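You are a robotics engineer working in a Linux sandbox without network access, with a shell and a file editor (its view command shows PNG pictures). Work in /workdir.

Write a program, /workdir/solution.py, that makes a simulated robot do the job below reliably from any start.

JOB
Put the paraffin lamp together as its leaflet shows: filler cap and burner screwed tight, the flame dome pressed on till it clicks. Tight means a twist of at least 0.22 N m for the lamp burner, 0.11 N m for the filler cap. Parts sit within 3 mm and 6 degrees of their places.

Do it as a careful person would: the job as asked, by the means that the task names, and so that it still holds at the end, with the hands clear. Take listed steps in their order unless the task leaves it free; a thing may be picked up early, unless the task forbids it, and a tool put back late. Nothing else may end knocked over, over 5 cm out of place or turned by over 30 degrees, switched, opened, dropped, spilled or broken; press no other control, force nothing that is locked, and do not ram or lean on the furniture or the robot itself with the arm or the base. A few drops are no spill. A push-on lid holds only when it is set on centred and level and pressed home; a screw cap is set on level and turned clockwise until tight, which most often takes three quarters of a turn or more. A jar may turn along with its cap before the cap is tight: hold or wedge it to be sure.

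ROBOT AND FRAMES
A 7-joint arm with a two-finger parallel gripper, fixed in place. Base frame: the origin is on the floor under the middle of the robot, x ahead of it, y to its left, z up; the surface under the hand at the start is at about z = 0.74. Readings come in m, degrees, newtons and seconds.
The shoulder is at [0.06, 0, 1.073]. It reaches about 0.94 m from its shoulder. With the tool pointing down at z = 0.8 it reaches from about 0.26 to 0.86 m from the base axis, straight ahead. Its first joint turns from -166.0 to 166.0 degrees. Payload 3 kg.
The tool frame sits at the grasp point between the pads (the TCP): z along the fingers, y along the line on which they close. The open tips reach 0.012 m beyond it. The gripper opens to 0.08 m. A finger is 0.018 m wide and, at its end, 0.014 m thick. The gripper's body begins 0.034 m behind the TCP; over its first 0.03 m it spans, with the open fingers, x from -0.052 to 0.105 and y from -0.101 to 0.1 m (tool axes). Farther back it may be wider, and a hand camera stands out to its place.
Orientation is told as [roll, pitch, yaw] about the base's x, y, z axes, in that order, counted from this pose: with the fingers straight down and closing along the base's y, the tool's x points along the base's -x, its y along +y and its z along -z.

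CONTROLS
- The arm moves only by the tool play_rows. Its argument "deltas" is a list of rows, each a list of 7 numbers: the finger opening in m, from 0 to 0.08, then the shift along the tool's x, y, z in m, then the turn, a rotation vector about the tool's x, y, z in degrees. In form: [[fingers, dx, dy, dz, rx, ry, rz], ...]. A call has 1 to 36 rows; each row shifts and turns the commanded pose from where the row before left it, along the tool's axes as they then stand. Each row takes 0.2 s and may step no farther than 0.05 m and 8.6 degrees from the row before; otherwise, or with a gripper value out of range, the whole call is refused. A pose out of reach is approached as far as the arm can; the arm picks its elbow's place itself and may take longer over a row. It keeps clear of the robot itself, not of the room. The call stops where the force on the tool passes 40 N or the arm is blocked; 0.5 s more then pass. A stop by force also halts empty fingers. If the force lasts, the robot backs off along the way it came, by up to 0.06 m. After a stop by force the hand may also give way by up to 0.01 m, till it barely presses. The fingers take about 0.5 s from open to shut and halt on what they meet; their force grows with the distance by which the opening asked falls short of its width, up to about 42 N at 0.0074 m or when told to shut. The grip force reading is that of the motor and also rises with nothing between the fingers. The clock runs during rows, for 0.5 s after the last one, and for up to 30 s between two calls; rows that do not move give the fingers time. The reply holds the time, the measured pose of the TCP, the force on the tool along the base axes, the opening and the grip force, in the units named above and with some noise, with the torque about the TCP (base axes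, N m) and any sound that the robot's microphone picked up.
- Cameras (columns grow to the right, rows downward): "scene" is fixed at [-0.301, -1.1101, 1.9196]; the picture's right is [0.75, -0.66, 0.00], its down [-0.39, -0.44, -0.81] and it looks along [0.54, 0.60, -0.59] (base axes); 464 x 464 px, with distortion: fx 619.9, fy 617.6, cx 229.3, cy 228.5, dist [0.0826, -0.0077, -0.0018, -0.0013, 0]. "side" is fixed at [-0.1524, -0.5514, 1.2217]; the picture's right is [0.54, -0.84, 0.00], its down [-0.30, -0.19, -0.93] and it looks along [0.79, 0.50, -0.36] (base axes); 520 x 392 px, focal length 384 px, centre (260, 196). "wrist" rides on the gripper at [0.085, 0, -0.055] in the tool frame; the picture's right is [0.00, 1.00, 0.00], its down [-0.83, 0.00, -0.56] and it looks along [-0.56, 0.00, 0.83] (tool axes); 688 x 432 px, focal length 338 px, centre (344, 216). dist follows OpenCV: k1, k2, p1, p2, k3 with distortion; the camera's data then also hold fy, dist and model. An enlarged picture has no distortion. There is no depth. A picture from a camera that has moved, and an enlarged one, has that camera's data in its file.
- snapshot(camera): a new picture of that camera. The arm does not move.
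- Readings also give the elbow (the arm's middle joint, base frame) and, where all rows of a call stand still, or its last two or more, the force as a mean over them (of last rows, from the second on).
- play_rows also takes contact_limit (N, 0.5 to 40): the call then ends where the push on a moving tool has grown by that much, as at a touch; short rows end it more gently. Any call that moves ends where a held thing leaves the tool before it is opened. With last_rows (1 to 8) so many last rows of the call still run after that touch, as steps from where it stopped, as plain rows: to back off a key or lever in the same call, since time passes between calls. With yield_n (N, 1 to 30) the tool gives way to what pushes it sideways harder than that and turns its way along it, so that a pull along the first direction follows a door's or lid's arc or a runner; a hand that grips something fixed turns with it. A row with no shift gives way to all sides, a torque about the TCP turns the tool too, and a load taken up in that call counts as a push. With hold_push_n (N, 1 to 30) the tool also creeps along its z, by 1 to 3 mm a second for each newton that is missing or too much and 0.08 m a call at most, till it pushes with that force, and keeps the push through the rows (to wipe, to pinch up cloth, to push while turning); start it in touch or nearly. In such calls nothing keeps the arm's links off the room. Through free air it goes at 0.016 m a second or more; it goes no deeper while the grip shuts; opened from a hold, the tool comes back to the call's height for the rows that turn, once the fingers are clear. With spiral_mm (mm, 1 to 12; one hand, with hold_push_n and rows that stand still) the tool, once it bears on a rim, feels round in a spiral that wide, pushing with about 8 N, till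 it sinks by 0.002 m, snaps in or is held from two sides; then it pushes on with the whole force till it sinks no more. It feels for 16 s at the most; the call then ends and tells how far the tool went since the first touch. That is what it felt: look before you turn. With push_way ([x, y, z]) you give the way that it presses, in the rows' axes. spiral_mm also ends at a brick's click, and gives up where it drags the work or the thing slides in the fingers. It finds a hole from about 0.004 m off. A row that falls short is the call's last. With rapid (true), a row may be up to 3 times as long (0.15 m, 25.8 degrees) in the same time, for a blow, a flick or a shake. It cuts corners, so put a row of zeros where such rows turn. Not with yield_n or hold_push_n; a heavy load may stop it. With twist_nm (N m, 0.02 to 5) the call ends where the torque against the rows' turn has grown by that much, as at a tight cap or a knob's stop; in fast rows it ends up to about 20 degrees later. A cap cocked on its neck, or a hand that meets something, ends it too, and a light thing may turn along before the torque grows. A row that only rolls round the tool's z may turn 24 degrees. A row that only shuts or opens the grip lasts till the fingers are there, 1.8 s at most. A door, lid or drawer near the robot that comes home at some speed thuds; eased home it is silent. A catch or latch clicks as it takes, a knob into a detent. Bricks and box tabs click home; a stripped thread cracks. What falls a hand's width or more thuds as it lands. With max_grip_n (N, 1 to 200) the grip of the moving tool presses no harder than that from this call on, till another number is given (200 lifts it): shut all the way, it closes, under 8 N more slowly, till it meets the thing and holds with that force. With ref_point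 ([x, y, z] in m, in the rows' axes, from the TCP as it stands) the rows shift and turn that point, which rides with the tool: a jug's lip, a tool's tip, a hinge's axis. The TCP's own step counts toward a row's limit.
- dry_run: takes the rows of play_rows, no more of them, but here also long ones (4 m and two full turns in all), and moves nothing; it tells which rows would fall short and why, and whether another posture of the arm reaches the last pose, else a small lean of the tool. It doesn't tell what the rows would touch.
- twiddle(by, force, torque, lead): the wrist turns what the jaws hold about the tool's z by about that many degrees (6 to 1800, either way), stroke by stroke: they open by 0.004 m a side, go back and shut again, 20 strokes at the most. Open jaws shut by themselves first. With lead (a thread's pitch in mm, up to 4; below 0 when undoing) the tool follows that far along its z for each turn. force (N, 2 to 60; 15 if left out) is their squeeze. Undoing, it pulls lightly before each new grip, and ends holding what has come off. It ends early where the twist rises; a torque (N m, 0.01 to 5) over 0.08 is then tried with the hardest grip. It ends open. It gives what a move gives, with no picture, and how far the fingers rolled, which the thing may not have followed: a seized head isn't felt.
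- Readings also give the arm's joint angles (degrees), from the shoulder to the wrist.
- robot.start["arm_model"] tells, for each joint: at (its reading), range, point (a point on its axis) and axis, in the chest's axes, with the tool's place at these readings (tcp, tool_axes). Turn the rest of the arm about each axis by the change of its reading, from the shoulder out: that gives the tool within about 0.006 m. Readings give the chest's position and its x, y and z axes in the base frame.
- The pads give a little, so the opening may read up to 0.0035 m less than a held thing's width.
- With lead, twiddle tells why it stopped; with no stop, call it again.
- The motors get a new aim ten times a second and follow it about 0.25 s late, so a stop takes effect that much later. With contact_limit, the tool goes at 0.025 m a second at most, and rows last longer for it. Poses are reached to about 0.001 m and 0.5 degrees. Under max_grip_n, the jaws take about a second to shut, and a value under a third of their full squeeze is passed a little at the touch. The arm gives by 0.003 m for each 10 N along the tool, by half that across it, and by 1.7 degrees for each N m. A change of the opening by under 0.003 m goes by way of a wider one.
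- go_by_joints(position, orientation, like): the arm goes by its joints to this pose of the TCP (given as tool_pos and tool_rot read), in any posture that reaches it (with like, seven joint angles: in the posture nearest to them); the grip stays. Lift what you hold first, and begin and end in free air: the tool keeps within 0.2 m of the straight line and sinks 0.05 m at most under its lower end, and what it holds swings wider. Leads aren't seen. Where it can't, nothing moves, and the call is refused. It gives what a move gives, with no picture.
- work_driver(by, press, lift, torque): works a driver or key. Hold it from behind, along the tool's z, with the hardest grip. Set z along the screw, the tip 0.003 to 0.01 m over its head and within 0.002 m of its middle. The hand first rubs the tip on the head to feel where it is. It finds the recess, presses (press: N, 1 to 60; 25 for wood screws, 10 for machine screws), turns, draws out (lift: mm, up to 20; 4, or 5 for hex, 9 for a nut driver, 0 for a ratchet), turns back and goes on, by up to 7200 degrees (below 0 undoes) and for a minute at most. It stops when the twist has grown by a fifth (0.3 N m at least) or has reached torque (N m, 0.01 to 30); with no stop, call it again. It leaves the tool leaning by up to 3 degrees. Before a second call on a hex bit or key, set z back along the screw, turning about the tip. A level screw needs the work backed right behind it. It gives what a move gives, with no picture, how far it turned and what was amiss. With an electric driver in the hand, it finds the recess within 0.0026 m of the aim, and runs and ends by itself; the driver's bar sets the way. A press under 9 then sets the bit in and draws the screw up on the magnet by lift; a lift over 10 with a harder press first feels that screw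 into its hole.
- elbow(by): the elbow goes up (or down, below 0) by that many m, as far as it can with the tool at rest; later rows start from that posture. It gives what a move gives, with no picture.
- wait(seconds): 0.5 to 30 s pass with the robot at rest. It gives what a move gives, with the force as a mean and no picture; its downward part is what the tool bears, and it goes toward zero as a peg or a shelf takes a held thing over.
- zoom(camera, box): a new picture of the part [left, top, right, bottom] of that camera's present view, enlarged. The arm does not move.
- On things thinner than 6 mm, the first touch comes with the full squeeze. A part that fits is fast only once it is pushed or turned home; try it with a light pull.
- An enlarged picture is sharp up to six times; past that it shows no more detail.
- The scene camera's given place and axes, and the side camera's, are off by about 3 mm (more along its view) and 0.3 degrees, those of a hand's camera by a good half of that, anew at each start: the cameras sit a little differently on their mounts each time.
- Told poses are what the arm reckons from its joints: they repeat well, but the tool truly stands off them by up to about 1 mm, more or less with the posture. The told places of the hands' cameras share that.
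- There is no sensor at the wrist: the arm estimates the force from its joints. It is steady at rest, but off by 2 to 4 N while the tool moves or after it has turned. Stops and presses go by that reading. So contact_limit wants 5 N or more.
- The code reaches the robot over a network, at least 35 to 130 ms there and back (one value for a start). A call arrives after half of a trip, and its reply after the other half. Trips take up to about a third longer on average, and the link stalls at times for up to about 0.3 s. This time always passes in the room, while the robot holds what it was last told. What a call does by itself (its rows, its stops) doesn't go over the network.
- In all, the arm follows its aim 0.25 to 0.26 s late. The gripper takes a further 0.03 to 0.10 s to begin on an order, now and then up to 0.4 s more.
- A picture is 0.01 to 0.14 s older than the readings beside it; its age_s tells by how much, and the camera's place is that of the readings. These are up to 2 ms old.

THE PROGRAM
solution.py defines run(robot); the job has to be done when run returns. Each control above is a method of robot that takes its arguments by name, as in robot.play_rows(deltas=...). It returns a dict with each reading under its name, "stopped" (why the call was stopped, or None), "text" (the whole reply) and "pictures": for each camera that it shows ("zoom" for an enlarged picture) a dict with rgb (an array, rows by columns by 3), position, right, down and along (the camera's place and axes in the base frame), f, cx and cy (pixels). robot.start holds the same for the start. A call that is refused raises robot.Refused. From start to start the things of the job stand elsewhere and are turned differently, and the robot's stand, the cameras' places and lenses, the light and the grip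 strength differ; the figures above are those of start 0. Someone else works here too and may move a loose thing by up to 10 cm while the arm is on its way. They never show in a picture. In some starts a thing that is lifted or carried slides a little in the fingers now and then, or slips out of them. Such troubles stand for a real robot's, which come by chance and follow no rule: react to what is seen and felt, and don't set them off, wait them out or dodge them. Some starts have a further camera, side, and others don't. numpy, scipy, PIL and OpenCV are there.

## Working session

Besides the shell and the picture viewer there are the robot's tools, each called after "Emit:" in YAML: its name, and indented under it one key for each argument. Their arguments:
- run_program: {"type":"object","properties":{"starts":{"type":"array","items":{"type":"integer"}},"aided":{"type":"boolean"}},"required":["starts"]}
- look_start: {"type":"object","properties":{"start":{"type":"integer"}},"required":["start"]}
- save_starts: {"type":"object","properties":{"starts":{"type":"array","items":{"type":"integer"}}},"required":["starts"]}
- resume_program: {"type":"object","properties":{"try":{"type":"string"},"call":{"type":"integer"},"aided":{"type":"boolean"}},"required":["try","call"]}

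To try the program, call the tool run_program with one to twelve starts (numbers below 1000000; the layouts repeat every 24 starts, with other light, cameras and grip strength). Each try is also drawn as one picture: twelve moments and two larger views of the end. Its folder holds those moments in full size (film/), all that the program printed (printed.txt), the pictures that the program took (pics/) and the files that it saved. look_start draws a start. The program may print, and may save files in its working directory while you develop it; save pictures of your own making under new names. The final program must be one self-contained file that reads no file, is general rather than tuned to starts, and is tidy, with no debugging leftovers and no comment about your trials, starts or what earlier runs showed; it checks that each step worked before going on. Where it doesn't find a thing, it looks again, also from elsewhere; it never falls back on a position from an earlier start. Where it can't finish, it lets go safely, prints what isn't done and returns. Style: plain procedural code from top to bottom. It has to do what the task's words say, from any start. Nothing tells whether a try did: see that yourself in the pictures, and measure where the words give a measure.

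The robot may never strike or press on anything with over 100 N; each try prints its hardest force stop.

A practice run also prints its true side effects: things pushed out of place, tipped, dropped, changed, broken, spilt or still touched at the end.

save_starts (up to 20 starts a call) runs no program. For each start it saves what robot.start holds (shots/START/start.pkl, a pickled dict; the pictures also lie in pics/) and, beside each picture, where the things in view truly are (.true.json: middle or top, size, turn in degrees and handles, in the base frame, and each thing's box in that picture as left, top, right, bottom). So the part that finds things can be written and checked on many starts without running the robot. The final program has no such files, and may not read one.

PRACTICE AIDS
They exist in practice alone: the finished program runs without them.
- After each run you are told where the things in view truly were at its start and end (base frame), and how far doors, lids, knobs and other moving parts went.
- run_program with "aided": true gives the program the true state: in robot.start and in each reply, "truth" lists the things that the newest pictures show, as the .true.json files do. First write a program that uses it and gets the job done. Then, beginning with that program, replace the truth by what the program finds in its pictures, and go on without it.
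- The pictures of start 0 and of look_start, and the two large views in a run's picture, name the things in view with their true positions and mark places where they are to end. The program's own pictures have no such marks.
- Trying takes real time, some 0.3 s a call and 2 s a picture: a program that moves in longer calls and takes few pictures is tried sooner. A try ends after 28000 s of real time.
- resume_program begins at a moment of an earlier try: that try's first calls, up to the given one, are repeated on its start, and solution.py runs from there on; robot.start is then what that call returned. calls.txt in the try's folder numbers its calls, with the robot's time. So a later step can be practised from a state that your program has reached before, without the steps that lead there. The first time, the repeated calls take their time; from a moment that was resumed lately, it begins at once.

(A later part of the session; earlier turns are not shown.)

View /workdir/runs/027_start4/film.png

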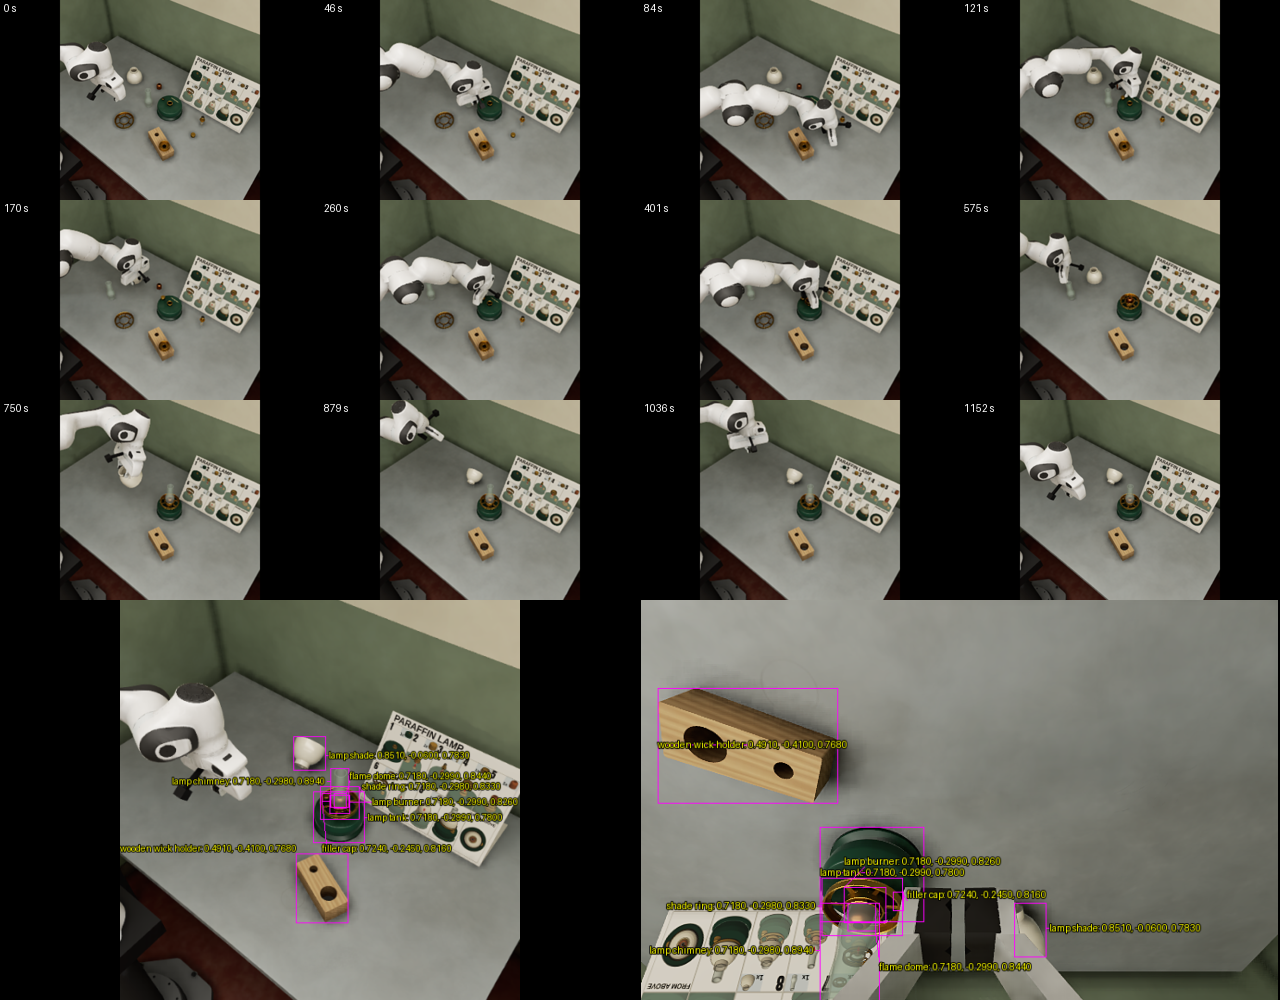

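```bash
cd /workdir; cat dev/p0_head.py dev/p1_arm.py
```

```text
import cv2
import numpy as np
from scipy.spatial import cKDTree
from scipy.spatial.transform import Rotation

TABLE = 0.74
UP = np.array([0.0, 0.0, 1.0])
DOWN = np.diag([-1.0, 1.0, -1.0])

# Profiles of the round things: (radius, height) in mm, up the outside and down the inside.
PROFILES = {
    "tank": [(77.5, 0), (77.5, 5), (66, 14), (68.5, 18), (73.8, 27), (75.8, 45), (73, 62), (68.5, 66), (0, 66)],
    "neck": [(16.5, 66), (16.5, 78.7), (15.5, 80), (13.6, 80), (12.3, 78.5), (12.3, 66)],
    "spout": [(7.9, 66), (7.9, 75.8), (6.6, 77), (6.2, 77), (0, 77)],
    "cap": [(13.2, 0), (13.2, 15.2), (11.7, 16.7), (0, 16.7)],
    "wick": [(8, 0), (8, 39), (10.3, 39), (10.3, 50), (15.4, 50), (15.4, 51.3), (14.5, 52.2), (9.4, 52.2),
             (9.4, 74.8), (8.4, 75.9), (7.5, 75.9), (7.5, 78), (6.8, 78.8), (0, 78.8)],
    "burner": [(29.5, 11.5), (29.5, 15.5), (26.2, 16.2), (26.1, 30.2), (25.4, 31), (24.4, 31), (23.2, 29.6),
               (23.2, 16.1), (10.3, 15.9), (10.4, 12)],
    "dome": [(17.3, 0), (17.3, 24.8), (14.8, 31.1), (10.4, 35), (7.3, 35), (7.3, 26)],
    "ring": [(57.35, 0), (57.35, 12.2), (54.6, 12), (54.6, 2.1), (48.6, 2), (48.5, 0)],
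    "hub": [(29.6, 0), (29.5, 10.7), (27.3, 10.4), (27.2, 0)],
    "chimney": [(22.5, 0), (22.4, 17), (26.1, 33.2), (26.2, 42.2), (19.2, 67.8), (17.9, 79), (17.9, 135), (15, 135)],
    "shade": [(53.3, 0), (53.3, 13.3), (52.5, 26), (48.2, 41.8), (36, 59.9), (25.2, 68), (25.2, 84), (22.1, 84),
              (22.2, 68)],
}
PROFILES = {name: np.array(profile) / 1000 for name, profile in PROFILES.items()}
PIECES = {"tank": ["tank", "neck"], "ring": ["ring", "hub"]}

# How a loose thing shows: its colour and bands of (height, inner, outer radius), in mm.
LOOKS = {
    "tank": ("green", [(20, 20, 66), (45, 20, 73), (65, 20, 68)]),
    "shade": ("white", [(10, 20, 51), (40, 25, 47), (60, 25, 35)]),
    "ring": ("brass", [(6, 50, 57), (6, 26, 30)]),
    "burner": ("brass", [(14, 12, 28), (29, 12, 25)]),
    "dome": ("copper", [(5, 0, 16), (22, 0, 16)]),
    "wick": ("brass", [(43, 0, 9), (51, 0, 14), (65, 0, 8)]),
    "cap": ("brass", [(3, 0, 12), (15, 0, 12)]),
    "chimney": ("glass", [(10, 0, 20), (40, 0, 24), (85, 0, 16), (125, 0, 16)]),
}

# The leaflet and the burner's holder: half length and cross-section (depth, height), in m.
PRISMS = {
    "leaflet": (0.21, [(-0.097, 0), (0.097, 0), (0.045, 0.265)]),
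    "holder": (0.085, [(-0.035, 0), (0.035, 0), (0.035, 0.055), (-0.035, 0.055)]),
}

# The parts in the leaflet's order, in mm. tips: the fingertips' height over the part's bottom; width: where it is
# gripped; over: the height that it has to pass over; rest, home: its bottom's height when set on and when fast.
STEPS = {
    "cap": dict(tips=4.5, width=26.4, over=80, rest=73.6, home=67.7, guide=["spout"], twist=0.11),
    "wick": dict(tips=55.5, width=18.8, over=80, rest=30.3, home=30.3, guide=["neck"]),
    "burner": dict(tips=18, width=52.3, over=109, rest=77, home=71, guide=["neck", "wick"], twist=0.22),
    "dome": dict(tips=17, width=34.6, over=109, rest=87.5, home=87, guide=["burner"]),
    "ring": dict(tips=3.5, width=59.1, over=122, rest=87, home=87, guide=["burner"]),
    "chimney": dict(tips=113, width=35.8, over=122, rest=87, home=87, guide=["burner", "ring"]),
    "shade": dict(tips=68.5, width=50.4, over=222, rest=89, home=89, guide=["burner", "ring", "chimney"]),
}

# Boxes round the hand's body and its camera: from and to along the tool's x, y and z, in m.
HAND = [(-0.022, 0.022, -0.102, 0.102, -0.07, -0.035), (-0.031, 0.031, -0.104, 0.102, -0.11, -0.07),
        (-0.036, 0.036, -0.1, 0.092, -0.15, -0.11), (-0.053, -0.03, -0.035, 0.035, -0.08, -0.04),
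        (0.03, 0.112, -0.015, 0.015, -0.1, -0.044)]

# Views over the table: distance from the shoulder, height, bearing, heading against the bearing, lean.
SURVEY = [(0.38, 1.15, 25, 0, -5), (0.38, 1.15, -8, 0, -5), (0.38, 1.15, -40, 0, -5), (0.48, 1.16, -35, 0, 25),
          (0.48, 1.16, 15, 0, 25), (0.62, 1.13, 20, 180, 40), (0.62, 1.13, -8, 180, 40), (0.62, 1.13, -35, 180, 40)]

# Views of the tank's neck for checking the hand camera: its place in the tool frame, lean, heading.
CHECK_VIEWS = [((0.01, 0, 0.05), 30, 180), ((0, 0.1, 0.06), 0, 180), ((0, -0.1, 0.06), 0, 90), ((-0.02, 0, 0.13), 0, 90),
               ((0.01, 0, 0.05), 0, 0), ((0, 0.1, 0.06), 0, 0), ((0, -0.1, 0.06), 0, -90), ((0.06, 0, 0.08), 0, -90)]

IN_HOLDER = 44
GRIP = 28
LEAD = 0.002
LEVEL = 0.005 * np.eye(6)[:2]

state = {}


class Trouble(Exception):
    """A step did not work out."""


# ---------------------------------------------------------------- arm geometry

def turn(vector):
    return Rotation.from_rotvec(vector).as_matrix()


def tool_axes(yaw, pitch=0.0):
    """Tool axes for a heading and a lean; a positive lean raises the hand camera."""
    return Rotation.from_euler("yz", [pitch, yaw], degrees=True).as_matrix() @ DOWN


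def chain(angles):
    """Joint places, joint axes, TCP and tool axes for each row of joint angles."""
    model = state["model"]
    change = np.radians(np.atleast_2d(angles) - model["at"])
    R = np.tile(np.eye(3), (len(change), 1, 1))
    shift = np.tile(state["chest"], (len(change), 1))
    places, axes = [], []
    for j in range(7):
        places.append(R @ model["point"][j] + shift)
        axes.append(R @ model["axis"][j])
        step = turn(axes[j] * change[:, j:j + 1])
        shift = np.einsum("nij,nj->ni", step, shift - places[j]) + places[j]
        R = step @ R
    return np.stack(places, 1), np.stack(axes, 1), R @ model["tcp"] + shift, R @ model["tool_axes"].T


def bearing(p):
    """Direction of places from the shoulder, in degrees."""
    d = np.asarray(p)[..., :2] - state["shoulder"][:2]
    return np.degrees(np.arctan2(d[..., 1], d[..., 0]))


def limits():
    """The joints' working ranges: off their ends, with the arm ahead and the elbow bent."""
    low, high = state["model"]["range"].T
    return np.maximum(low + 6, [-100, -90, -90, 38, -150, -30, -360]), high - 6


def solve(p, R, seed=None):
    """Joint angles for rows of tool poses, and whether each is reached with room to spare.

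    Without a seed the arm is kept upright; with one it stays near that posture."""
    p, R = np.reshape(p, (-1, 3)), np.reshape(R, (-1, 3, 3))
    low, high = limits()
    if seed is None:
        seed = np.tile([0.0, 10, 0, 110, 0, 55, 0], (len(p), 1))
        seed[:, 0] = bearing(p)
        yaw = np.degrees(np.arctan2(-R[:, 0, 1], R[:, 1, 1]))
        seed[:, 6] = (seed[:, 0] - yaw + 225) % 360 - 225
    q = np.clip(np.broadcast_to(seed, (len(p), 7)), low, high)
    home = q.copy()
    for step in range(45):
        places, axes, tcp, now = chain(q)
        miss = np.hstack([p - tcp, 0.3 * Rotation.from_matrix(R @ now.transpose(0, 2, 1)).as_rotvec()])
        J = np.concatenate([np.cross(axes, tcp[:, None] - places), 0.3 * axes], 2)
        inverse = J @ np.linalg.inv(J.transpose(0, 2, 1) @ J + 1e-4 * np.eye(6))
        wish = 0.15 * (home - q) * [0, 0, 1, 0, 0.3, 0, 0]
        wish += np.maximum(low + 10 - q, 0) - np.maximum(q - high + 10, 0)
        wish = np.radians(wish) * (step < 35)
        change = wish + np.einsum("nij,nj->ni", inverse, miss - np.einsum("nji,nj->ni", J, wish))
        change *= np.minimum(1, 0.3 / (np.abs(change).max(1, keepdims=True) + 1e-9))
        q = np.clip(q + np.degrees(change), low, high)
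    return q, np.linalg.norm(miss, axis=1) < 5e-4


# ---------------------------------------------------------------- moving

def call(name, **arguments):
    try:
        reply = getattr(state["robot"], name)(**arguments)
    except state["robot"].Refused as refusal:
        raise Trouble(f"{name} was refused: {refusal}")
    if "tool_pos" in reply:
        state["reading"] = reply
    state["sounds"] += str(reply.get("heard", ""))
    return reply


def tool():
    reading = state["reading"]
    return np.array(reading["tool_pos"]), Rotation.from_euler("xyz", reading["tool_rot"], degrees=True).as_matrix() @ DOWN


def joints():
    return np.array(state["reading"]["joint angles"], float)


def glide(p, R=None, step=0.02, **options):
    """Move the tool along a straight line, in rows of at most `step`; tells why it stopped, if it did."""
    start, now = tool()
    swing = np.zeros(3) if R is None else Rotation.from_matrix(now.T @ R).as_rotvec()
    count = int(max(1, np.ceil(np.linalg.norm(p - start) / step), np.ceil(np.degrees(np.linalg.norm(swing)) / 6)))
    rows = [[state["opening"], *((p - start) / count @ now @ turn(swing * k / count)), *np.degrees(swing / count)]
            for k in range(count)]
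    for first in range(0, count, 36):
        stopped = call("play_rows", deltas=np.array(rows[first:first + 36]).tolist(), **options)["stopped"]
        if stopped:
            return stopped
    return None


def settle(p, R):
    """Take out the small lag that is left after a move."""
    for _ in range(4):
        at, now = tool()
        swing = Rotation.from_matrix(now.T @ R).as_rotvec()
        if np.linalg.norm(p - at) < 0.0003 and np.linalg.norm(swing[:2]) < 0.0035:
            return
        glide(at + 0.7 * (p - at), now @ turn(0.7 * swing))


def set_fingers(opening, **options):
    state["opening"] = opening
    return call("play_rows", deltas=[[opening, 0, 0, 0, 0, 0, 0]] * 2, **options)


def jump(q):
    """Go by the joints to the posture q."""
    _, _, p, R = chain(q)
    angles = Rotation.from_matrix(R[0] @ DOWN).as_euler("xyz", degrees=True)
    return call("go_by_joints", position=p[0].tolist(), orientation=angles.tolist(), like=q.tolist())
```

```bash
cd /workdir; cat dev/p2_vision.py
```

```text
# ---------------------------------------------------------------- pictures

def camera(picture):
    """Place and axes (right, down, along) of the hand camera, with its mounting error taken out."""
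    hand = picture["hand"][1]
    axes = np.column_stack([picture["right"], picture["down"], picture["along"]])
    return picture["position"] + hand @ state["mount"][:3], turn(hand @ state["mount"][3:]) @ axes


def project(picture, points):
    eye, axes = camera(picture)
    local = (points - eye) @ axes
    return picture["f"] * local[..., :2] / np.maximum(local[..., 2:], 1e-3) + [picture["cx"] - 0.5, picture["cy"] - 0.5]


def sample(image, pixels):
    return cv2.remap(image, pixels.astype("f"), None, cv2.INTER_LINEAR)


def cover(picture, mask, points, margin):
    """Blank the part of a mask that the hull of these points covers."""
    eye, axes = camera(picture)
    points = points[(points - eye) @ axes[:, 2] > 0.02]
    if len(points) > 2:
        hull = cv2.convexHull(np.round(project(picture, points)).astype(np.int32))
        cv2.fillConvexPoly(mask, hull, 0)
        cv2.polylines(mask, [hull], True, 0, 2 * margin + 1)


def prepare(picture, hand, opening):
    """Add to a picture what the searches need: its edges, and where the fingers leave the view free."""
    picture = dict(picture, hand=hand)
    picture["smooth"] = cv2.GaussianBlur(picture["rgb"].astype("f"), (0, 0), 0.9)
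    gx, gy = (cv2.Sobel(picture["smooth"], -1, *order) / 8 for order in ((1, 0), (0, 1)))
    strength = (gx * gx + gy * gy).sum(2, keepdims=True) + 12
    picture["grain"] = np.dstack([(gx * gx - gy * gy).sum(2), 2 * (gx * gy).sum(2)]) / strength
    picture["free"] = np.ones(picture["rgb"].shape[:2], "f")
    for side in (-1, 1):
        for piece in (((0.014, 0.0115), (0.016, -0.008)), ((0.017, -0.006), (0.033, -0.035))):
            corners = [(x, side * (opening / 2 + y), z) for width, z in piece for y in (0, width) for x in (-0.01, 0.01)]
            cover(picture, picture["free"], hand[0] + corners @ hand[1].T, 3)
    return picture


def shoot(centre=None, radius=None):
    """A picture of the hand camera; given a ball in space, enlarged round it."""
    if centre is None:
        picture = call("snapshot", camera="wrist")["pictures"]["wrist"]
    else:
        view = wide_view(*tool())
        size = np.array(view["rgb"].shape[1::-1])
        seen = project(view, centre + radius * np.vstack([np.eye(3), -np.eye(3)])).clip(0, size)
        half = size * np.clip(0.6 * (np.ptp(seen, axis=0) / size).max(), 0.1, 0.5)
        middle = np.clip((seen.min(0) + seen.max(0)) / 2, half, size - half)
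        box = np.concatenate([middle - half, middle + half]).astype(int).tolist()
        picture = call("zoom", camera="wrist", box=box)["pictures"]["zoom"]
    return prepare(picture, tool(), state["reading"]["width"])


def wide_view(p, R):
    """The hand camera's data for a tool pose."""
    first, (p0, R0) = state["first view"]
    view = dict(first, hand=(p, R), position=p + R @ R0.T @ (first["position"] - p0))
    view.update({axis: R @ R0.T @ first[axis] for axis in ("right", "down", "along")})
    return view


# ---------------------------------------------------------------- finding things by their colours

def tones(picture):
    """Redness, blueness and brightness of each pixel, against those of the grey table."""
    red, green, blue = cv2.split(np.log(cv2.GaussianBlur(picture["smooth"], (0, 0), 0.7) + 6))
    tone = np.dstack([red - green, blue - green, green])
    grey = (np.abs(tone[..., :2] - [0, -0.06]).max(2) < 0.12) & (picture["free"] > 0)
    return cv2.split(tone - np.median(tone[grey] if grey.any() else tone[0], axis=0))


def colour_map(picture, colour):
    if "tones" not in picture:
        picture["tones"] = tones(picture)
    red, blue, bright = picture["tones"]
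    if colour == "green":
        found = (red < -0.25) & (bright < -0.2)
    elif colour == "white":
        found = (np.abs(red - 0.05) < 0.05) & (blue > -0.16) & (bright + 8 * red > 0.4)
    elif colour == "glass":
        found = (np.abs(red + 0.06) < 0.035) & (np.abs(blue + 0.06) < 0.06)
    elif colour == "wood":
        found = (np.abs(red - 0.25) < 0.1) & (np.abs(blue + 1.5 * red) < 0.13)
    elif colour == "copper":
        found = (red > 0.4) & (red + 0.33 * blue > 0.22)
    elif colour == "brass":
        found = (red > 0.02) & (blue < -0.12 - 1.6 * red)
    else:
        shine = cv2.morphologyEx(bright + 4 * np.clip(red, -0.05, 0.05), cv2.MORPH_CLOSE, np.ones((21, 21)))
        return np.clip(2 * shine, 0, 1)
    return found.astype("f")


def sweep(pictures, colour, patterns, cell):
    """Slide patterns of weighted points (x, y, height, weight) over the table.

    Gives, for each pattern and grid place, how well the points show that colour in all pictures."""
    grid = np.stack(np.meshgrid(np.arange(0.15, 1.2, cell), np.arange(-0.72, 0.66, cell), [state["table"]]), -1)[:, :, 0]
    maps = [np.dstack([colour_map(picture, colour) * picture["open"], picture["open"]]) for picture in pictures]
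    scores = np.zeros((len(patterns), *grid.shape[:2]), "f")
    for height in np.unique(patterns[0][:, 2]):
        total = sum(sample(image, project(picture, grid + height * UP)) for image, picture in zip(maps, pictures))
        layer = total[..., 0] / (total[..., 1] + 0.7)
        for score, pattern in zip(scores, patterns):
            points = pattern[np.isclose(pattern[:, 2], height)]
            cells = np.round(points[:, :2] / cell).astype(int)
            reach = np.abs(cells).max()
            kernel = np.zeros((2 * reach + 1, 2 * reach + 1), "f")
            np.add.at(kernel, (cells[:, 1] + reach, cells[:, 0] + reach), points[:, 3])
            score += cv2.filter2D(layer, -1, kernel, borderType=cv2.BORDER_CONSTANT)
    return grid, scores


def circle(radius, height, count=72):
    angle = np.linspace(0, 2 * np.pi, count, endpoint=False)
    return np.column_stack([radius * np.cos(angle), radius * np.sin(angle), np.full(count, height)])


def weighted(inside, outside):
    return np.vstack([np.c_[inside, np.full(len(inside), 1 / len(inside))],
                      np.c_[outside, np.full(len(outside), -1 / len(outside))]])


def find_prism(name, pictures):
    """Find the leaflet by its white face, or the holder by its wooden top round the burner."""
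    half = PRISMS[name][0]
    if name == "leaflet":
        rows = [(-0.097 + 0.536 * z, z) for z in (0.01, 0.06, 0.13, 0.2, 0.255)]
        inside = [(x, y, z) for y, z in rows for x in np.linspace(0.008 - half, half - 0.008, 15)]
        inside += [(x, y, z) for y, z in rows for x in (0.008 - half, half - 0.008)] * 6
        outside = [(x, y, z) for y, z in rows for x in (-0.01 - half, half + 0.01)] * 3
        outside += [(x, rows[0][0] - 0.02, rows[0][1]) for x in np.linspace(-half, half, 25)]
        colour, yaws = "paper", np.arange(-170, -9, 2)
    else:
        inside = [(x, y, 0.055) for x in np.linspace(-0.08, 0.08, 33) for y in np.linspace(-0.03, 0.03, 13)
                  if np.hypot(x - 0.04, y) > 0.035]
        outside = [(x, y, 0.055) for x in np.linspace(-0.09, 0.09, 25) for y in (-0.045, 0.045)]
        outside += [(x, y, 0.055) for x in (-0.095, 0.095) for y in np.linspace(-0.035, 0.035, 15)]
        colour, yaws = "wood", np.arange(0, 360, 3)
    turns = turn(np.outer(np.radians(yaws), UP))
    grid, scores = sweep(pictures, colour, [weighted(inside @ R.T, outside @ R.T) for R in turns], 0.004)
    best = np.unravel_index(scores.argmax(), scores.shape)
    state["things"][name] = grid[best[1:]], turns[best[0]]
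    note("prism", name, grid[best[1:]], yaws[best[0]], scores[best])  # DEV
    return scores[best] > 0.25


def find_round(names, pictures, bottom=0):
    """Find a round thing, with what is mounted on it: its colour proposes places and its edges decide."""
    colour, bands = LOOKS[names[0]]
    inside = [circle(r, bottom + z) for z, inner, outer in bands for r in np.linspace(inner, outer, 8)[1:]]
    outside = [circle(r, bottom + z) for z, _, outer in bands if outer > 0.6 * bands[0][2] for r in (outer + 7, outer + 12)]
    grid, (score,) = sweep(pictures, colour, [weighted(np.vstack(inside) / 1000, np.vstack(outside) / 1000)], 0.002)
    for name in names:
        state["things"][name] = state["things"].get(name, [np.zeros(3)])[0], np.eye(3)
    proposals = []
    for _ in range(4):
        best = np.unravel_index(score.argmax(), score.shape)
        displace(names, grid[best] + bottom / 1000 * UP - place(names[0]))
        proposals.append((slide(names, pictures, patch(0.012, 0.0015)), score[best], place(names[0])))
        score[np.linalg.norm(grid - grid[best], axis=2) < 0.03] = 0
    edges, colours, at = max(proposals, key=lambda proposal: proposal[0] + proposal[1])
    displace(names, at - place(names[0]))
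    note("found", names[0], edges, colours, off(names[0]))  # DEV
    return edges > 0.22 and edges + colours > 0.65


def place(name):
    return state["things"][name][0]


def surface(name, step=0.006):
    """Points all over a thing, where it stands."""
    if name in PRISMS:
        half, section = PRISMS[name]
        border = [point for a, b in zip(section, section[1:] + section[:1]) for point in line(a, b, step)]
        points = np.array([(x, y, z) for x in line(-half, half, step) for y, z in border])
    else:
        profile = PROFILES[name]
        border = [point for a, b in zip(profile, profile[1:]) for point in line(a, b, step)]
        points = np.vstack([circle(r, z, int(6.3 * r / step) + 1) for r, z in border])
    p, R = state["things"][name]
    return p + points @ R.T


def line(a, b, step):
    return np.linspace(a, b, int(np.linalg.norm(np.subtract(a, b)) / step) + 2)


# ---------------------------------------------------------------- measuring things by their edges

def hides(profile, points, eye):
    """Which of the points a body of revolution hides from the eye (all in the body's frame)."""
    a, b = profile[:-1], profile[1:]
    way = (eye - points) / np.linalg.norm(eye - points, axis=1, keepdims=True)
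    rise = np.where(np.abs(b[:, 1] - a[:, 1]) < 1e-6, 1e-6, b[:, 1] - a[:, 1])
    slope = (b[:, 0] - a[:, 0]) / rise
    r0, r1 = a[:, 0] + slope * (points[:, 2:] - a[:, 1]), slope * way[:, 2:]
    A = (way[:, :2] ** 2).sum(1, keepdims=True) - r1 ** 2
    B = (way[:, :2] * points[:, :2]).sum(1, keepdims=True) - r0 * r1
    D = B * B - A * ((points[:, :2] ** 2).sum(1, keepdims=True) - r0 ** 2)
    t = (-B + np.multiply.outer([-1, 1], np.sqrt(np.abs(D)))) / A
    share = (points[:, 2:] + t * way[:, 2:] - a[:, 1]) / rise
    return ((D > 0) & (t > 0.0006) & (share >= 0) & (share <= 1)).any((0, 2))


def contour(profile, eye, step):
    """Points and directions of the rims and flanks that a body of revolution shows to the eye."""
    sides = np.diff(profile, axis=0)
    normals = sides[:, ::-1] * [1, -1] / np.linalg.norm(sides, axis=1, keepdims=True)
    away, heading = np.hypot(*eye[:2]), np.arctan2(eye[1], eye[0])
    points, ways = [], []
    for k, (r, z) in enumerate(profile):
        if r > 0:
            rim = circle(r, z, max(12, int(2 * np.pi * r / step)))
            before, after = normals[max(k - 1, 0)], normals[min(k, len(sides) - 1)]
            faces = [n[0] * (rim[:, :2] @ eye[:2] / r - r) + n[1] * (eye[2] - z) > 0 for n in (before, after)]
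            convex = before[0] * after[1] > before[1] * after[0]
            sharp = before @ after < 0.85 or k in (0, len(sides))
            rim = rim[(faces[0] != faces[1]) & convex | faces[0] & faces[1] & sharp]
            points.append(rim)
            ways.append(np.cross(UP, rim))
    for (r, z), side, normal in zip(profile, sides, normals):
        grazing = (normal[0] * r + normal[1] * (z - eye[2])) / (normal[0] * away + 1e-9)
        count = round(np.linalg.norm(side) * away / np.linalg.norm(eye) / step)
        if normal[0] > 0.05 and abs(grazing) < 1 and count:
            for angle in heading + np.arccos(grazing) * np.array([-1, 1]):
                plane = np.array([[np.cos(angle), np.sin(angle), 0], UP])
                points.append(([r, z] + np.outer((np.arange(count) + 0.5) / count, side)) @ plane)
                ways.append(np.tile(side @ plane, (count, 1)))
    return np.vstack(points), np.vstack(ways)


def outline(names, picture):
    """Points on the edges of these things that a picture should show, and the pixel normals there."""
    eye = camera(picture)[0]
    points, ways = [], []
    for name in names:
        p, R = state["things"][name]
        for piece in PIECES.get(name, [name]):
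            step = 4 * np.linalg.norm(eye - p - PROFILES[piece][:, 1].mean() * UP) / picture["f"]
            local, way = contour(PROFILES[piece], (eye - p) @ R, step)
            points.append(p + local @ R.T)
            ways.append(way @ R.T)
    points, ways = np.vstack(points), np.vstack(ways)
    pixels = project(picture, points)
    along = project(picture, points + 1e-4 * ways / np.linalg.norm(ways, axis=1, keepdims=True)) - pixels
    seen = ((pixels > 3) & (pixels < np.array(picture["rgb"].shape[1::-1]) - 4)).all(1)
    seen &= (sample(picture["free"], pixels[None])[0] > 0.9) | ((points - picture["hand"][0]) @ picture["hand"][1][:, 0] > 0.012)
    for name, (p, R) in state["things"].items():
        if name in PROFILES:
            for piece in PIECES.get(name, [name]):
                seen[seen] = ~hides(PROFILES[piece], (points[seen] - p) @ R, (eye - p) @ R)
    along = along[seen] / np.linalg.norm(along[seen], axis=1, keepdims=True)
    return points[seen], along[:, ::-1] * [-1, 1]


def patch(reach, step, axes=np.eye(3)[:2]):
    """Shifts on a square grid in the plane of two axes."""
    ticks = np.arange(-round(reach / step), round(reach / step) + 1) * step
    return np.stack(np.meshgrid(ticks, ticks), -1).reshape(-1, 2) @ axes


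def displace(names, shift, tilt=np.zeros(3)):
    pivot = place(names[0])
    for name in names:
        p, R = state["things"][name]
        state["things"][name] = pivot + shift + turn(tilt) @ (p - pivot), turn(tilt) @ R


def slide(names, pictures, shifts):
    """Move things by the shift that lays their outline best on the pictures' edges; gives that agreement."""
    total, count = np.zeros(len(shifts)), 40
    for picture in pictures:
        points, normals = outline(names, picture)
        if len(points):
            grain = sample(picture["grain"], project(picture, points + shifts[:, None]))
            total += grain[..., 0] @ (normals[:, 0] ** 2 - normals[:, 1] ** 2) + grain[..., 1] @ (2 * normals.prod(1))
            count += len(points)
    displace(names, shifts[total.argmax()])
    return total.max() / count


def nearest_edges(picture, pixels, normals, reach):
    """How far along each normal the nearest edge lies, in pixels, and how strong it is."""
    ticks = np.arange(-reach - 1, reach + 1.01, 0.5)
    line = pixels[:, None] + ticks[:, None] * normals[:, None]
    colours = sum(sample(picture["smooth"], line + k * normals[:, None, ::-1] * [-1, 1]) for k in (-1.5, 0, 1.5)) / 3
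    slope = np.linalg.norm(colours[:, 2:] - colours[:, :-2], axis=2)
    peaks = (slope[:, 1:-1] >= slope[:, :-2]) & (slope[:, 1:-1] > slope[:, 2:])
    merit = peaks * np.minimum(slope[:, 1:-1], 25) * np.exp(-(ticks[2:-2] / reach) ** 2)
    rows, best = np.arange(len(pixels)), merit.argmax(1)
    a, b, c = (slope[rows, best + k] for k in range(3))
    return ticks[best + 2] + 0.25 * (a - c) / np.minimum(a - 2 * b + c, -1e-6), b * (merit.max(1) > 0)


def refine(names, picture, freedom):
    """Fit things to a picture's edges; gives the share of their outline that is confirmed.

    Each row of `freedom` is a likely move: a shift and a tilt."""
    moved = np.zeros(len(freedom))
    for window in (0.0015, 0.001, 0.0008, 0.0006, 0.0005, 0.0005):
        points, normals = outline(names, picture)
        if len(points) < 10:
            return 0
        pixels = project(picture, points)
        scale = picture["f"] / np.linalg.norm(points.mean(0) - camera(picture)[0])
        reach = max(2, round(window * scale))
        gap, strength = nearest_edges(picture, pixels, normals, reach)
        pull = np.column_stack([((project(picture, points + 1e-5 * e) - pixels) * normals).sum(1) / 1e-5 for e in np.eye(3)])
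        J = np.hstack([pull, np.cross(points - place(names[0]), pull)]) @ freedom.T
        weight = np.clip(strength / 8, 0, 1) ** 2 / (1 + (gap / (0.4 * reach)) ** 2) / (0.0005 * scale) ** 2
        step = np.linalg.solve(np.eye(len(freedom)) + J.T @ (J * weight[:, None]), J.T @ (weight * gap) - moved)
        moved += step
        displace(names, *np.split(step @ freedom, 2))
    return ((strength > 3) & (np.abs(gap) < max(1, 0.0003 * scale))).sum() / (len(points) + 20)
```

```bash
cd /workdir; cat dev/p3_plan.py dev/p4_job.py dev/dev_only.py dev/build.sh
```

```text
# ---------------------------------------------------------------- keeping clear

def box_faces(x0, x1, y0, y1, z0, z1):
    points = np.stack(np.meshgrid(line(x0, x1, 0.012), line(y0, y1, 0.012), line(z0, z1, 0.012)), -1).reshape(-1, 3)
    return points[((points == [x0, y0, z0]) | (points == [x1, y1, z1])).any(1)]


def gap_to(names, points, reach):
    """For each row of points, the least distance to the surfaces of these things, up to `reach`."""
    if not names:
        return np.full(points.shape[:2], reach)
    tree = cKDTree(np.vstack([surface(name) for name in names]))
    return np.minimum(tree.query(points, distance_upper_bound=reach)[0], reach)


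def clearance(angles, handled=()):
    """For each posture, the least gap between the arm, with what it holds, and the things on the table.

    The fingers may touch the things that are handled; the rest of the hand must only just miss those."""
    w = (state["reading"]["width"] if state["held"] else state["opening"]) / 2
    finger = np.vstack([box_faces(-0.009, 0.009, w, w + 0.015, -0.01, 0.012), box_faces(-0.01, 0.01, w, w + 0.03, -0.035, -0.015)])
    front = [finger, finger * [1, -1, 1]]
    if state["held"]:
        front.append((surface(state["held"], 0.012) - tool()[0]) @ tool()[1])
    places, axes, p, R = chain(angles)
    front = p[:, None] + np.vstack(front) @ R.transpose(0, 2, 1)
    body = p[:, None] + np.vstack([box_faces(*box) for box in HAND]) @ R.transpose(0, 2, 1)
    wrist, elbow = places[:, 5], places[:, 3]
    arm = [p - back * R[:, :, 2] for back in (0.15, 0.18, 0.21, 0.24)] + [wrist + side * axes[:, 5] for side in (-0.07, 0, 0.07)]
    arm = np.stack([*arm, *np.linspace(wrist, elbow, 10), *np.linspace(elbow, places[:, 1], 6)], 1)
    radius = np.where(np.arange(arm.shape[1]) < 4, 0.052, 0.066)
    things = [name for name in state["things"] if name != state["held"]]
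    gaps = [gap_to([name for name in things if name not in handled], np.hstack([front, body]), 0.05),
            gap_to(things, arm, 0.12) - radius, arm[..., 2] - radius - state["table"],
            np.where(gap_to([name for name in things if name in handled], body, 0.01) > 0.004, 1, 0),
            np.where(body[..., 2] > state["table"] + 0.006, 1, 0),
            (state["bounds"] - body[..., :2]).min(2), (state["bounds"] - arm[..., :2]).min(2) - radius]
    return np.hstack(gaps).min(1)


def travel(goal):
    """Go to a posture by the joints, over raised and drawn-in postures where the direct way is not clear."""
    ends = np.array([joints(), goal])
    _, _, p, R = chain(ends)
    inward = (state["shoulder"] - p) * [1, 1, 0]
    stops = []
    for q, at, axes, way in zip(ends, p, R, inward):
        shifts = [up * UP + share * way for up in (0.06, 0.15, 0.27) for share in (0, 0.15, 0.35)]
        raised, ok = solve(at + shifts, [axes] * len(shifts), q)
        stops.append([q, *raised[ok]])
    routes = [np.array([ends[0], a, b, ends[1]]) for a in stops[0] for b in stops[1]]
    routes.sort(key=lambda route: np.abs(np.diff(route, axis=0) * [1, 1, 1, 1, 0.5, 0.5, 0.1]).sum())
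    wanted = min(0.035, 0.9 * clearance(ends).min())
    best, most = None, -1
    for route in routes:
        path = np.vstack([line(a, b, 5) for a, b in zip(route, route[1:])])
        sunk = chain(path)[2][:, 2].min() < p[:, 2].min() - 0.02
        gap = 0 if sunk else clearance(path).min()
        if gap > most:
            best, most = route, gap
        if gap >= wanted:
            break
    note("travel", most, wanted, [int(np.abs(a - b).max()) for a, b in zip(best, best[1:])])  # DEV
    if most < min(0.008, wanted):
        raise Trouble("there is no clear way for the arm")
    for a, b in zip(best, best[1:]):
        for q in line(a, b, 100)[1:] if np.abs(a - b).max() > 0.01 else []:
            stopped = jump(q)["stopped"]
            follow_hand()
            if stopped:
                raise Trouble(f"the arm was stopped on its way: {stopped}")


def follow_hand():
    """Keep the held part with the tool, and notice if it has gone."""
    name = state["held"]
    if name:
        p, R = tool()
        state["things"][name] = p + R @ state["grip"][0], R @ state["grip"][1]
        if abs(state["reading"]["width"] - STEPS[name]["width"] / 1000) > 0.005:
            state["held"] = None
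            raise Trouble(f"the {name} has slipped out of the fingers")


def approaches(points, axes, rise, handled):
    """Rate tool poses that are entered from above; gives their merit and the postures at the top."""
    high, ok = solve(points + rise * UP, axes)
    low, reached = solve(points, axes, high)
    ok &= reached & (np.abs(high - low).max(1) < 40)
    merit = np.full(len(points), -np.inf)
    if ok.any():
        gaps = np.min([clearance(q[ok], handled) for q in np.linspace(low, high, 4)], axis=0)
        least, most = limits()
        room = np.min([np.minimum(q - least, most - q).min(1) for q in (low[ok], high[ok])], axis=0)
        merit[ok] = np.where(gaps > 0.007, np.minimum(gaps / 0.03, 1) + 0.5 * np.minimum(room / 20, 1), -np.inf)
    return merit - np.abs(high - joints()).sum(1) / 4000, high


# ---------------------------------------------------------------- looking

def survey():
    """Look over the table and find all that is on it, from further places if something is missing."""
    if not state["held"]:
        set_fingers(0.004)
    pictures = []
    for swing in (0, 14, -14):
        for distance, height, angle, heading, lean in SURVEY:
            at = state["shoulder"] * [1, 1, 0] + turn(np.radians(angle + swing) * UP) @ [distance, 0, height]
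            (q,), (ok,) = solve(at, tool_axes(angle + swing + heading, lean))
            if ok and clearance(q)[0] > 0.03:
                travel(q)
                pictures.append(shoot())
                pictures[-1]["open"] = pictures[-1]["free"].copy()
                if state["held"]:
                    cover(pictures[-1], pictures[-1]["open"], surface(state["held"]), 4)
        missing = find_all([dict(picture, open=picture["open"].copy()) for picture in pictures])
        if not missing:
            # What lies behind and beside the things, such as a wall, is unknown and counts as solid.
            state["reach"] = np.max([state["reach"], *(place(name)[:2] for name in state["things"])], axis=0)
            state["bounds"] = state["reach"] + 0.16
            return pictures
    raise Trouble("not found: " + ", ".join(missing))


def find_all(pictures):
    missing = []
    for name in [*PRISMS, *LOOKS]:
        if name == state["held"] or name in state["lamp"][1:]:
            continue
        if name in PRISMS:
            found = find_prism(name, pictures)
        elif name == "tank":
            found = find_round(state["lamp"], pictures) and find_spout(pictures)
        else:
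            found = name == "burner" and find_round([name], pictures, IN_HOLDER) or find_round([name], pictures)
        if not found:
            missing.append(name)
            if name != "tank":
                del state["things"][name]
        elif name not in ("holder", "chimney"):
            for picture in pictures:
                cover(picture, picture["open"], surface(name), 1)
    return missing


def find_spout(pictures):
    """Find the filler spout, or the cap on it, as the patch of brass on the tank's top."""
    places = place("tank") + circle(0.055, 0, 360)
    points = places[:, None] + circle(0.005, 0.073, 12)
    brass = sum(sample(colour_map(picture, "brass") * picture["open"], project(picture, points)).mean(1) for picture in pictures)
    shift = places[brass.argmax()] - place("spout")
    displace([name for name in ("spout", "cap") if name in state["lamp"]], shift)
    return brass.max() > 0.12 * len(pictures)


def measure(names, group=(), freedom=LEVEL, reach=0.008):
    """Fit things in an enlarged picture, and move their group along; tells whether they are there."""
    points = np.vstack([surface(name) for name in names])
    low, high = points.min(0), points.max(0)
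    picture = shoot((low + high) / 2, (high - low).max() / 2 + reach + 0.004)
    before, was = dict(state["things"]), place(names[0])
    agreement = slide(names, [picture], patch(reach, 0.0005))
    share = refine(names, picture, freedom)
    note("measure", names, agreement, share, (place(names[0]) - was) * 1000, off(names[0]), picture=picture, names=names)  # DEV
    if share < 0.4:
        state["things"] = before
        return False
    others = [name for name in group if name not in names]
    if others:
        displace(others, (place(names[0]) - was) * [1, 1, 0])
    return True


def calibrate(overview):
    """Find the hand camera's mounting error, and the tank's place with it, from views of the neck all round."""
    neck, pictures = place("neck"), []
    top = 0.079 * UP
    for offset, lean, heading in CHECK_VIEWS:
        swings = np.arange(-180, 180, 15)
        axes = np.array([tool_axes(bearing(neck) + heading + swing, lean) for swing in swings])
        merit, postures = approaches(neck + top - axes @ offset, axes, 0, ())
        if np.isfinite(merit.max()):
            travel(postures[np.argmax(merit - np.abs(swings) / 60)])
            pictures.append(shoot(neck + top, 0.028))
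    start, found = np.r_[neck[:2], TABLE, np.zeros(6)], np.r_[neck, state["mount"]]
    trust = np.diag(0.00015 / np.array([1, 1, 0.002, 0.002, 0.002, 0.002, 0.004, 0.004, 0.004]))
    for reach in (0.01, 0.001):
        rows, misses = [trust], [trust @ (start - found)]
        for picture in pictures:
            state["things"]["neck"] = found[:3], np.eye(3)
            slide(["neck"], [picture], patch(reach, 0.0005))
            if refine(["neck"], picture, LEVEL) > 0.5:
                ray, hand = place("neck") + top - camera(picture)[0], picture["hand"][1]
                across = np.eye(3) - np.outer(ray, ray) / (ray @ ray)
                rows.append(across @ np.hstack([np.eye(3), -hand, np.cross(ray, hand.T).T]))
                misses.append(across @ (place("neck") - found[:3]))
        step = np.linalg.lstsq(np.vstack(rows), np.concatenate(misses))[0]
        found = found + step
        state["mount"] = found[3:]
    left = [np.linalg.norm(miss - row @ step) for row, miss in zip(rows[1:], misses[1:])]
    note("cal", np.array(left) * 1000, found[3:6] * 1000, np.degrees(found[6:]), (found[2] - TABLE) * 1000)  # DEV
    state["things"]["neck"] = state["things"]["tank"]
    if len(left) < max(5, len(pictures) - 1) or max(left) > 0.001:
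        state["mount"] = np.zeros(6)
        raise Trouble("the views of the tank do not agree")
    displace(state["lamp"], found[:3] - place("tank"))
    state.update(table=found[2], calibrated=True)
    for name in STEPS:
        displace([name], (found[2] - TABLE) * UP)
        slide([name], overview, patch(0.008, 0.001))


import pickle, time
TRUTH = {}
LONG = {'tank': 'lamp tank', 'neck': 'lamp tank', 'shade': 'lamp shade', 'ring': 'shade ring', 'burner': 'lamp burner', 'dome': 'flame dome', 'wick': 'wick tube', 'cap': 'filler cap', 'chimney': 'lamp chimney', 'leaflet': 'lamp leaflet', 'holder': 'wooden wick holder'}
LOG = open('log.txt', 'w')
COUNT = [0, 0]
_call = call
def call(name, **a):
    r = _call(name, **a)
    COUNT[0] += 1
    for t in r.get('truth') or []: TRUTH[t['name']] = t
    if r.get('heard'): note('HEARD', r['heard'], name)
    return r
def begin():
    for t in state['robot'].start.get('truth') or []: TRUTH[t['name']] = t
def off(name):
    t = TRUTH.get(LONG.get(name))
    return '' if t is None else 'err%s' % ((place(name)[:2] - t['centre'][:2]) * 1000).round(1)
def fmt(x):
    if isinstance(x, (float, np.floating)): return '%.3g' % x
    if isinstance(x, np.ndarray): return '[' + ' '.join('%.3g' % v if abs(v) < 100 else '%.0f' % v for v in np.round(x.astype(float).ravel(), 3 if np.abs(x).max() < 1.3 else 1)) + ']'
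    if isinstance(x, (list, tuple)): return '(' + ' '.join(fmt(v) for v in x) + ')'
    return str(x)
def note(*a, picture=None, names=None):
    tag = ''
    if picture is not None:
        COUNT[1] += 1
        tag = ' fit%02d' % COUNT[1]
        im = picture['rgb'][:, :, ::-1].copy()
        pts = outline(names, picture)[0]
        if len(pts):
            for u in project(picture, pts): cv2.circle(im, (int(u[0] * 8), int(u[1] * 8)), 6, (255, 0, 255), -1, cv2.LINE_AA, 3)
        cv2.putText(im, tag + ' ' + a[0] + ' ' + ','.join(names), (5, 20), 0, .6, (255, 255, 255), 1)
        cv2.imwrite('fit%02d.jpg' % COUNT[1], im)
        pickle.dump(({k: v for k, v in picture.items() if k not in ('smooth', 'grain', 'tones', 'free', 'open')}, state['reading']['width'], dict(state['things']), state['mount'], a[0], names, state.get('grip'), dict(TRUTH)), open('fit%02d.pkl' % COUNT[1], 'wb'))
    LOG.write('%d t%.0f ' % (COUNT[0], state['reading'].get('clock', 0)) + ' '.join(fmt(x) for x in a) + tag + '\n'); LOG.flush()
def tri(names, h=0.15):
    "triangulate z of pieces on the lamp from four sides"
    q0 = joints(); rows = {n: [] for n in names}; keep = dict(state['things'])
    for yaw in (0, 90, 180, 270):
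        R = tool_axes(bearing(place('neck')) + yaw - 20)
        (q,), (ok,) = solve(place('neck') + h * UP, R)
        if not ok or clearance(q, state['lamp'])[0] < .01: continue
        travel(q); pic = shoot(place('neck') + .09 * UP, .036 if 'spout' not in names and 'cap' not in names else .07); out = []
        for n in names:
            slide([n], [pic], patch(.002, .00025)); s = refine([n], pic, LEVEL); pts = outline([n], pic)[0]
            if s < .4: continue
            c = place(n) * [1, 1, 0] + pts[:, 2].mean() * UP; ray = c - camera(pic)[0]
            rows[n].append((place(n)[:2], ray[:2] / ray[2])); out.append((n, (place(n) - keep[n][0])[:2] * 1000, s))
        note('view', yaw, out, picture=pic, names=names); state['things'] = dict(keep)
    for n, r in rows.items():
        if len(r) < 2: continue
        A = np.vstack([np.c_[np.eye(2), -t] for _, t in r]); b = np.concatenate([p for p, _ in r]); x = np.linalg.lstsq(A, b)[0]
        note('TRI', n, (x[:2] - keep['neck'][0][:2]) * 1000, 'dz', (x[2] + keep[n][0][2] - keep['neck'][0][2]) * 1000, (b - A @ x) * 1000)
    travel(q0)
#!/bin/bash
# build.sh dev|final
cd /workdir/dev
if [ "$1" = final ]; then cat p0_head.py p1_arm.py p2_vision.py p3_plan.py p4_job.py p5_parts.py | grep -v '# DEV$' > ../solution.py
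else cat p0_head.py p1_arm.py p2_vision.py p3_plan.py p4_job.py p5_parts.py dev_only.py $2 > ../solution.py; fi
python3 -c "import ast;ast.parse(open('/workdir/solution.py').read())" && wc -l ../solution.py
```

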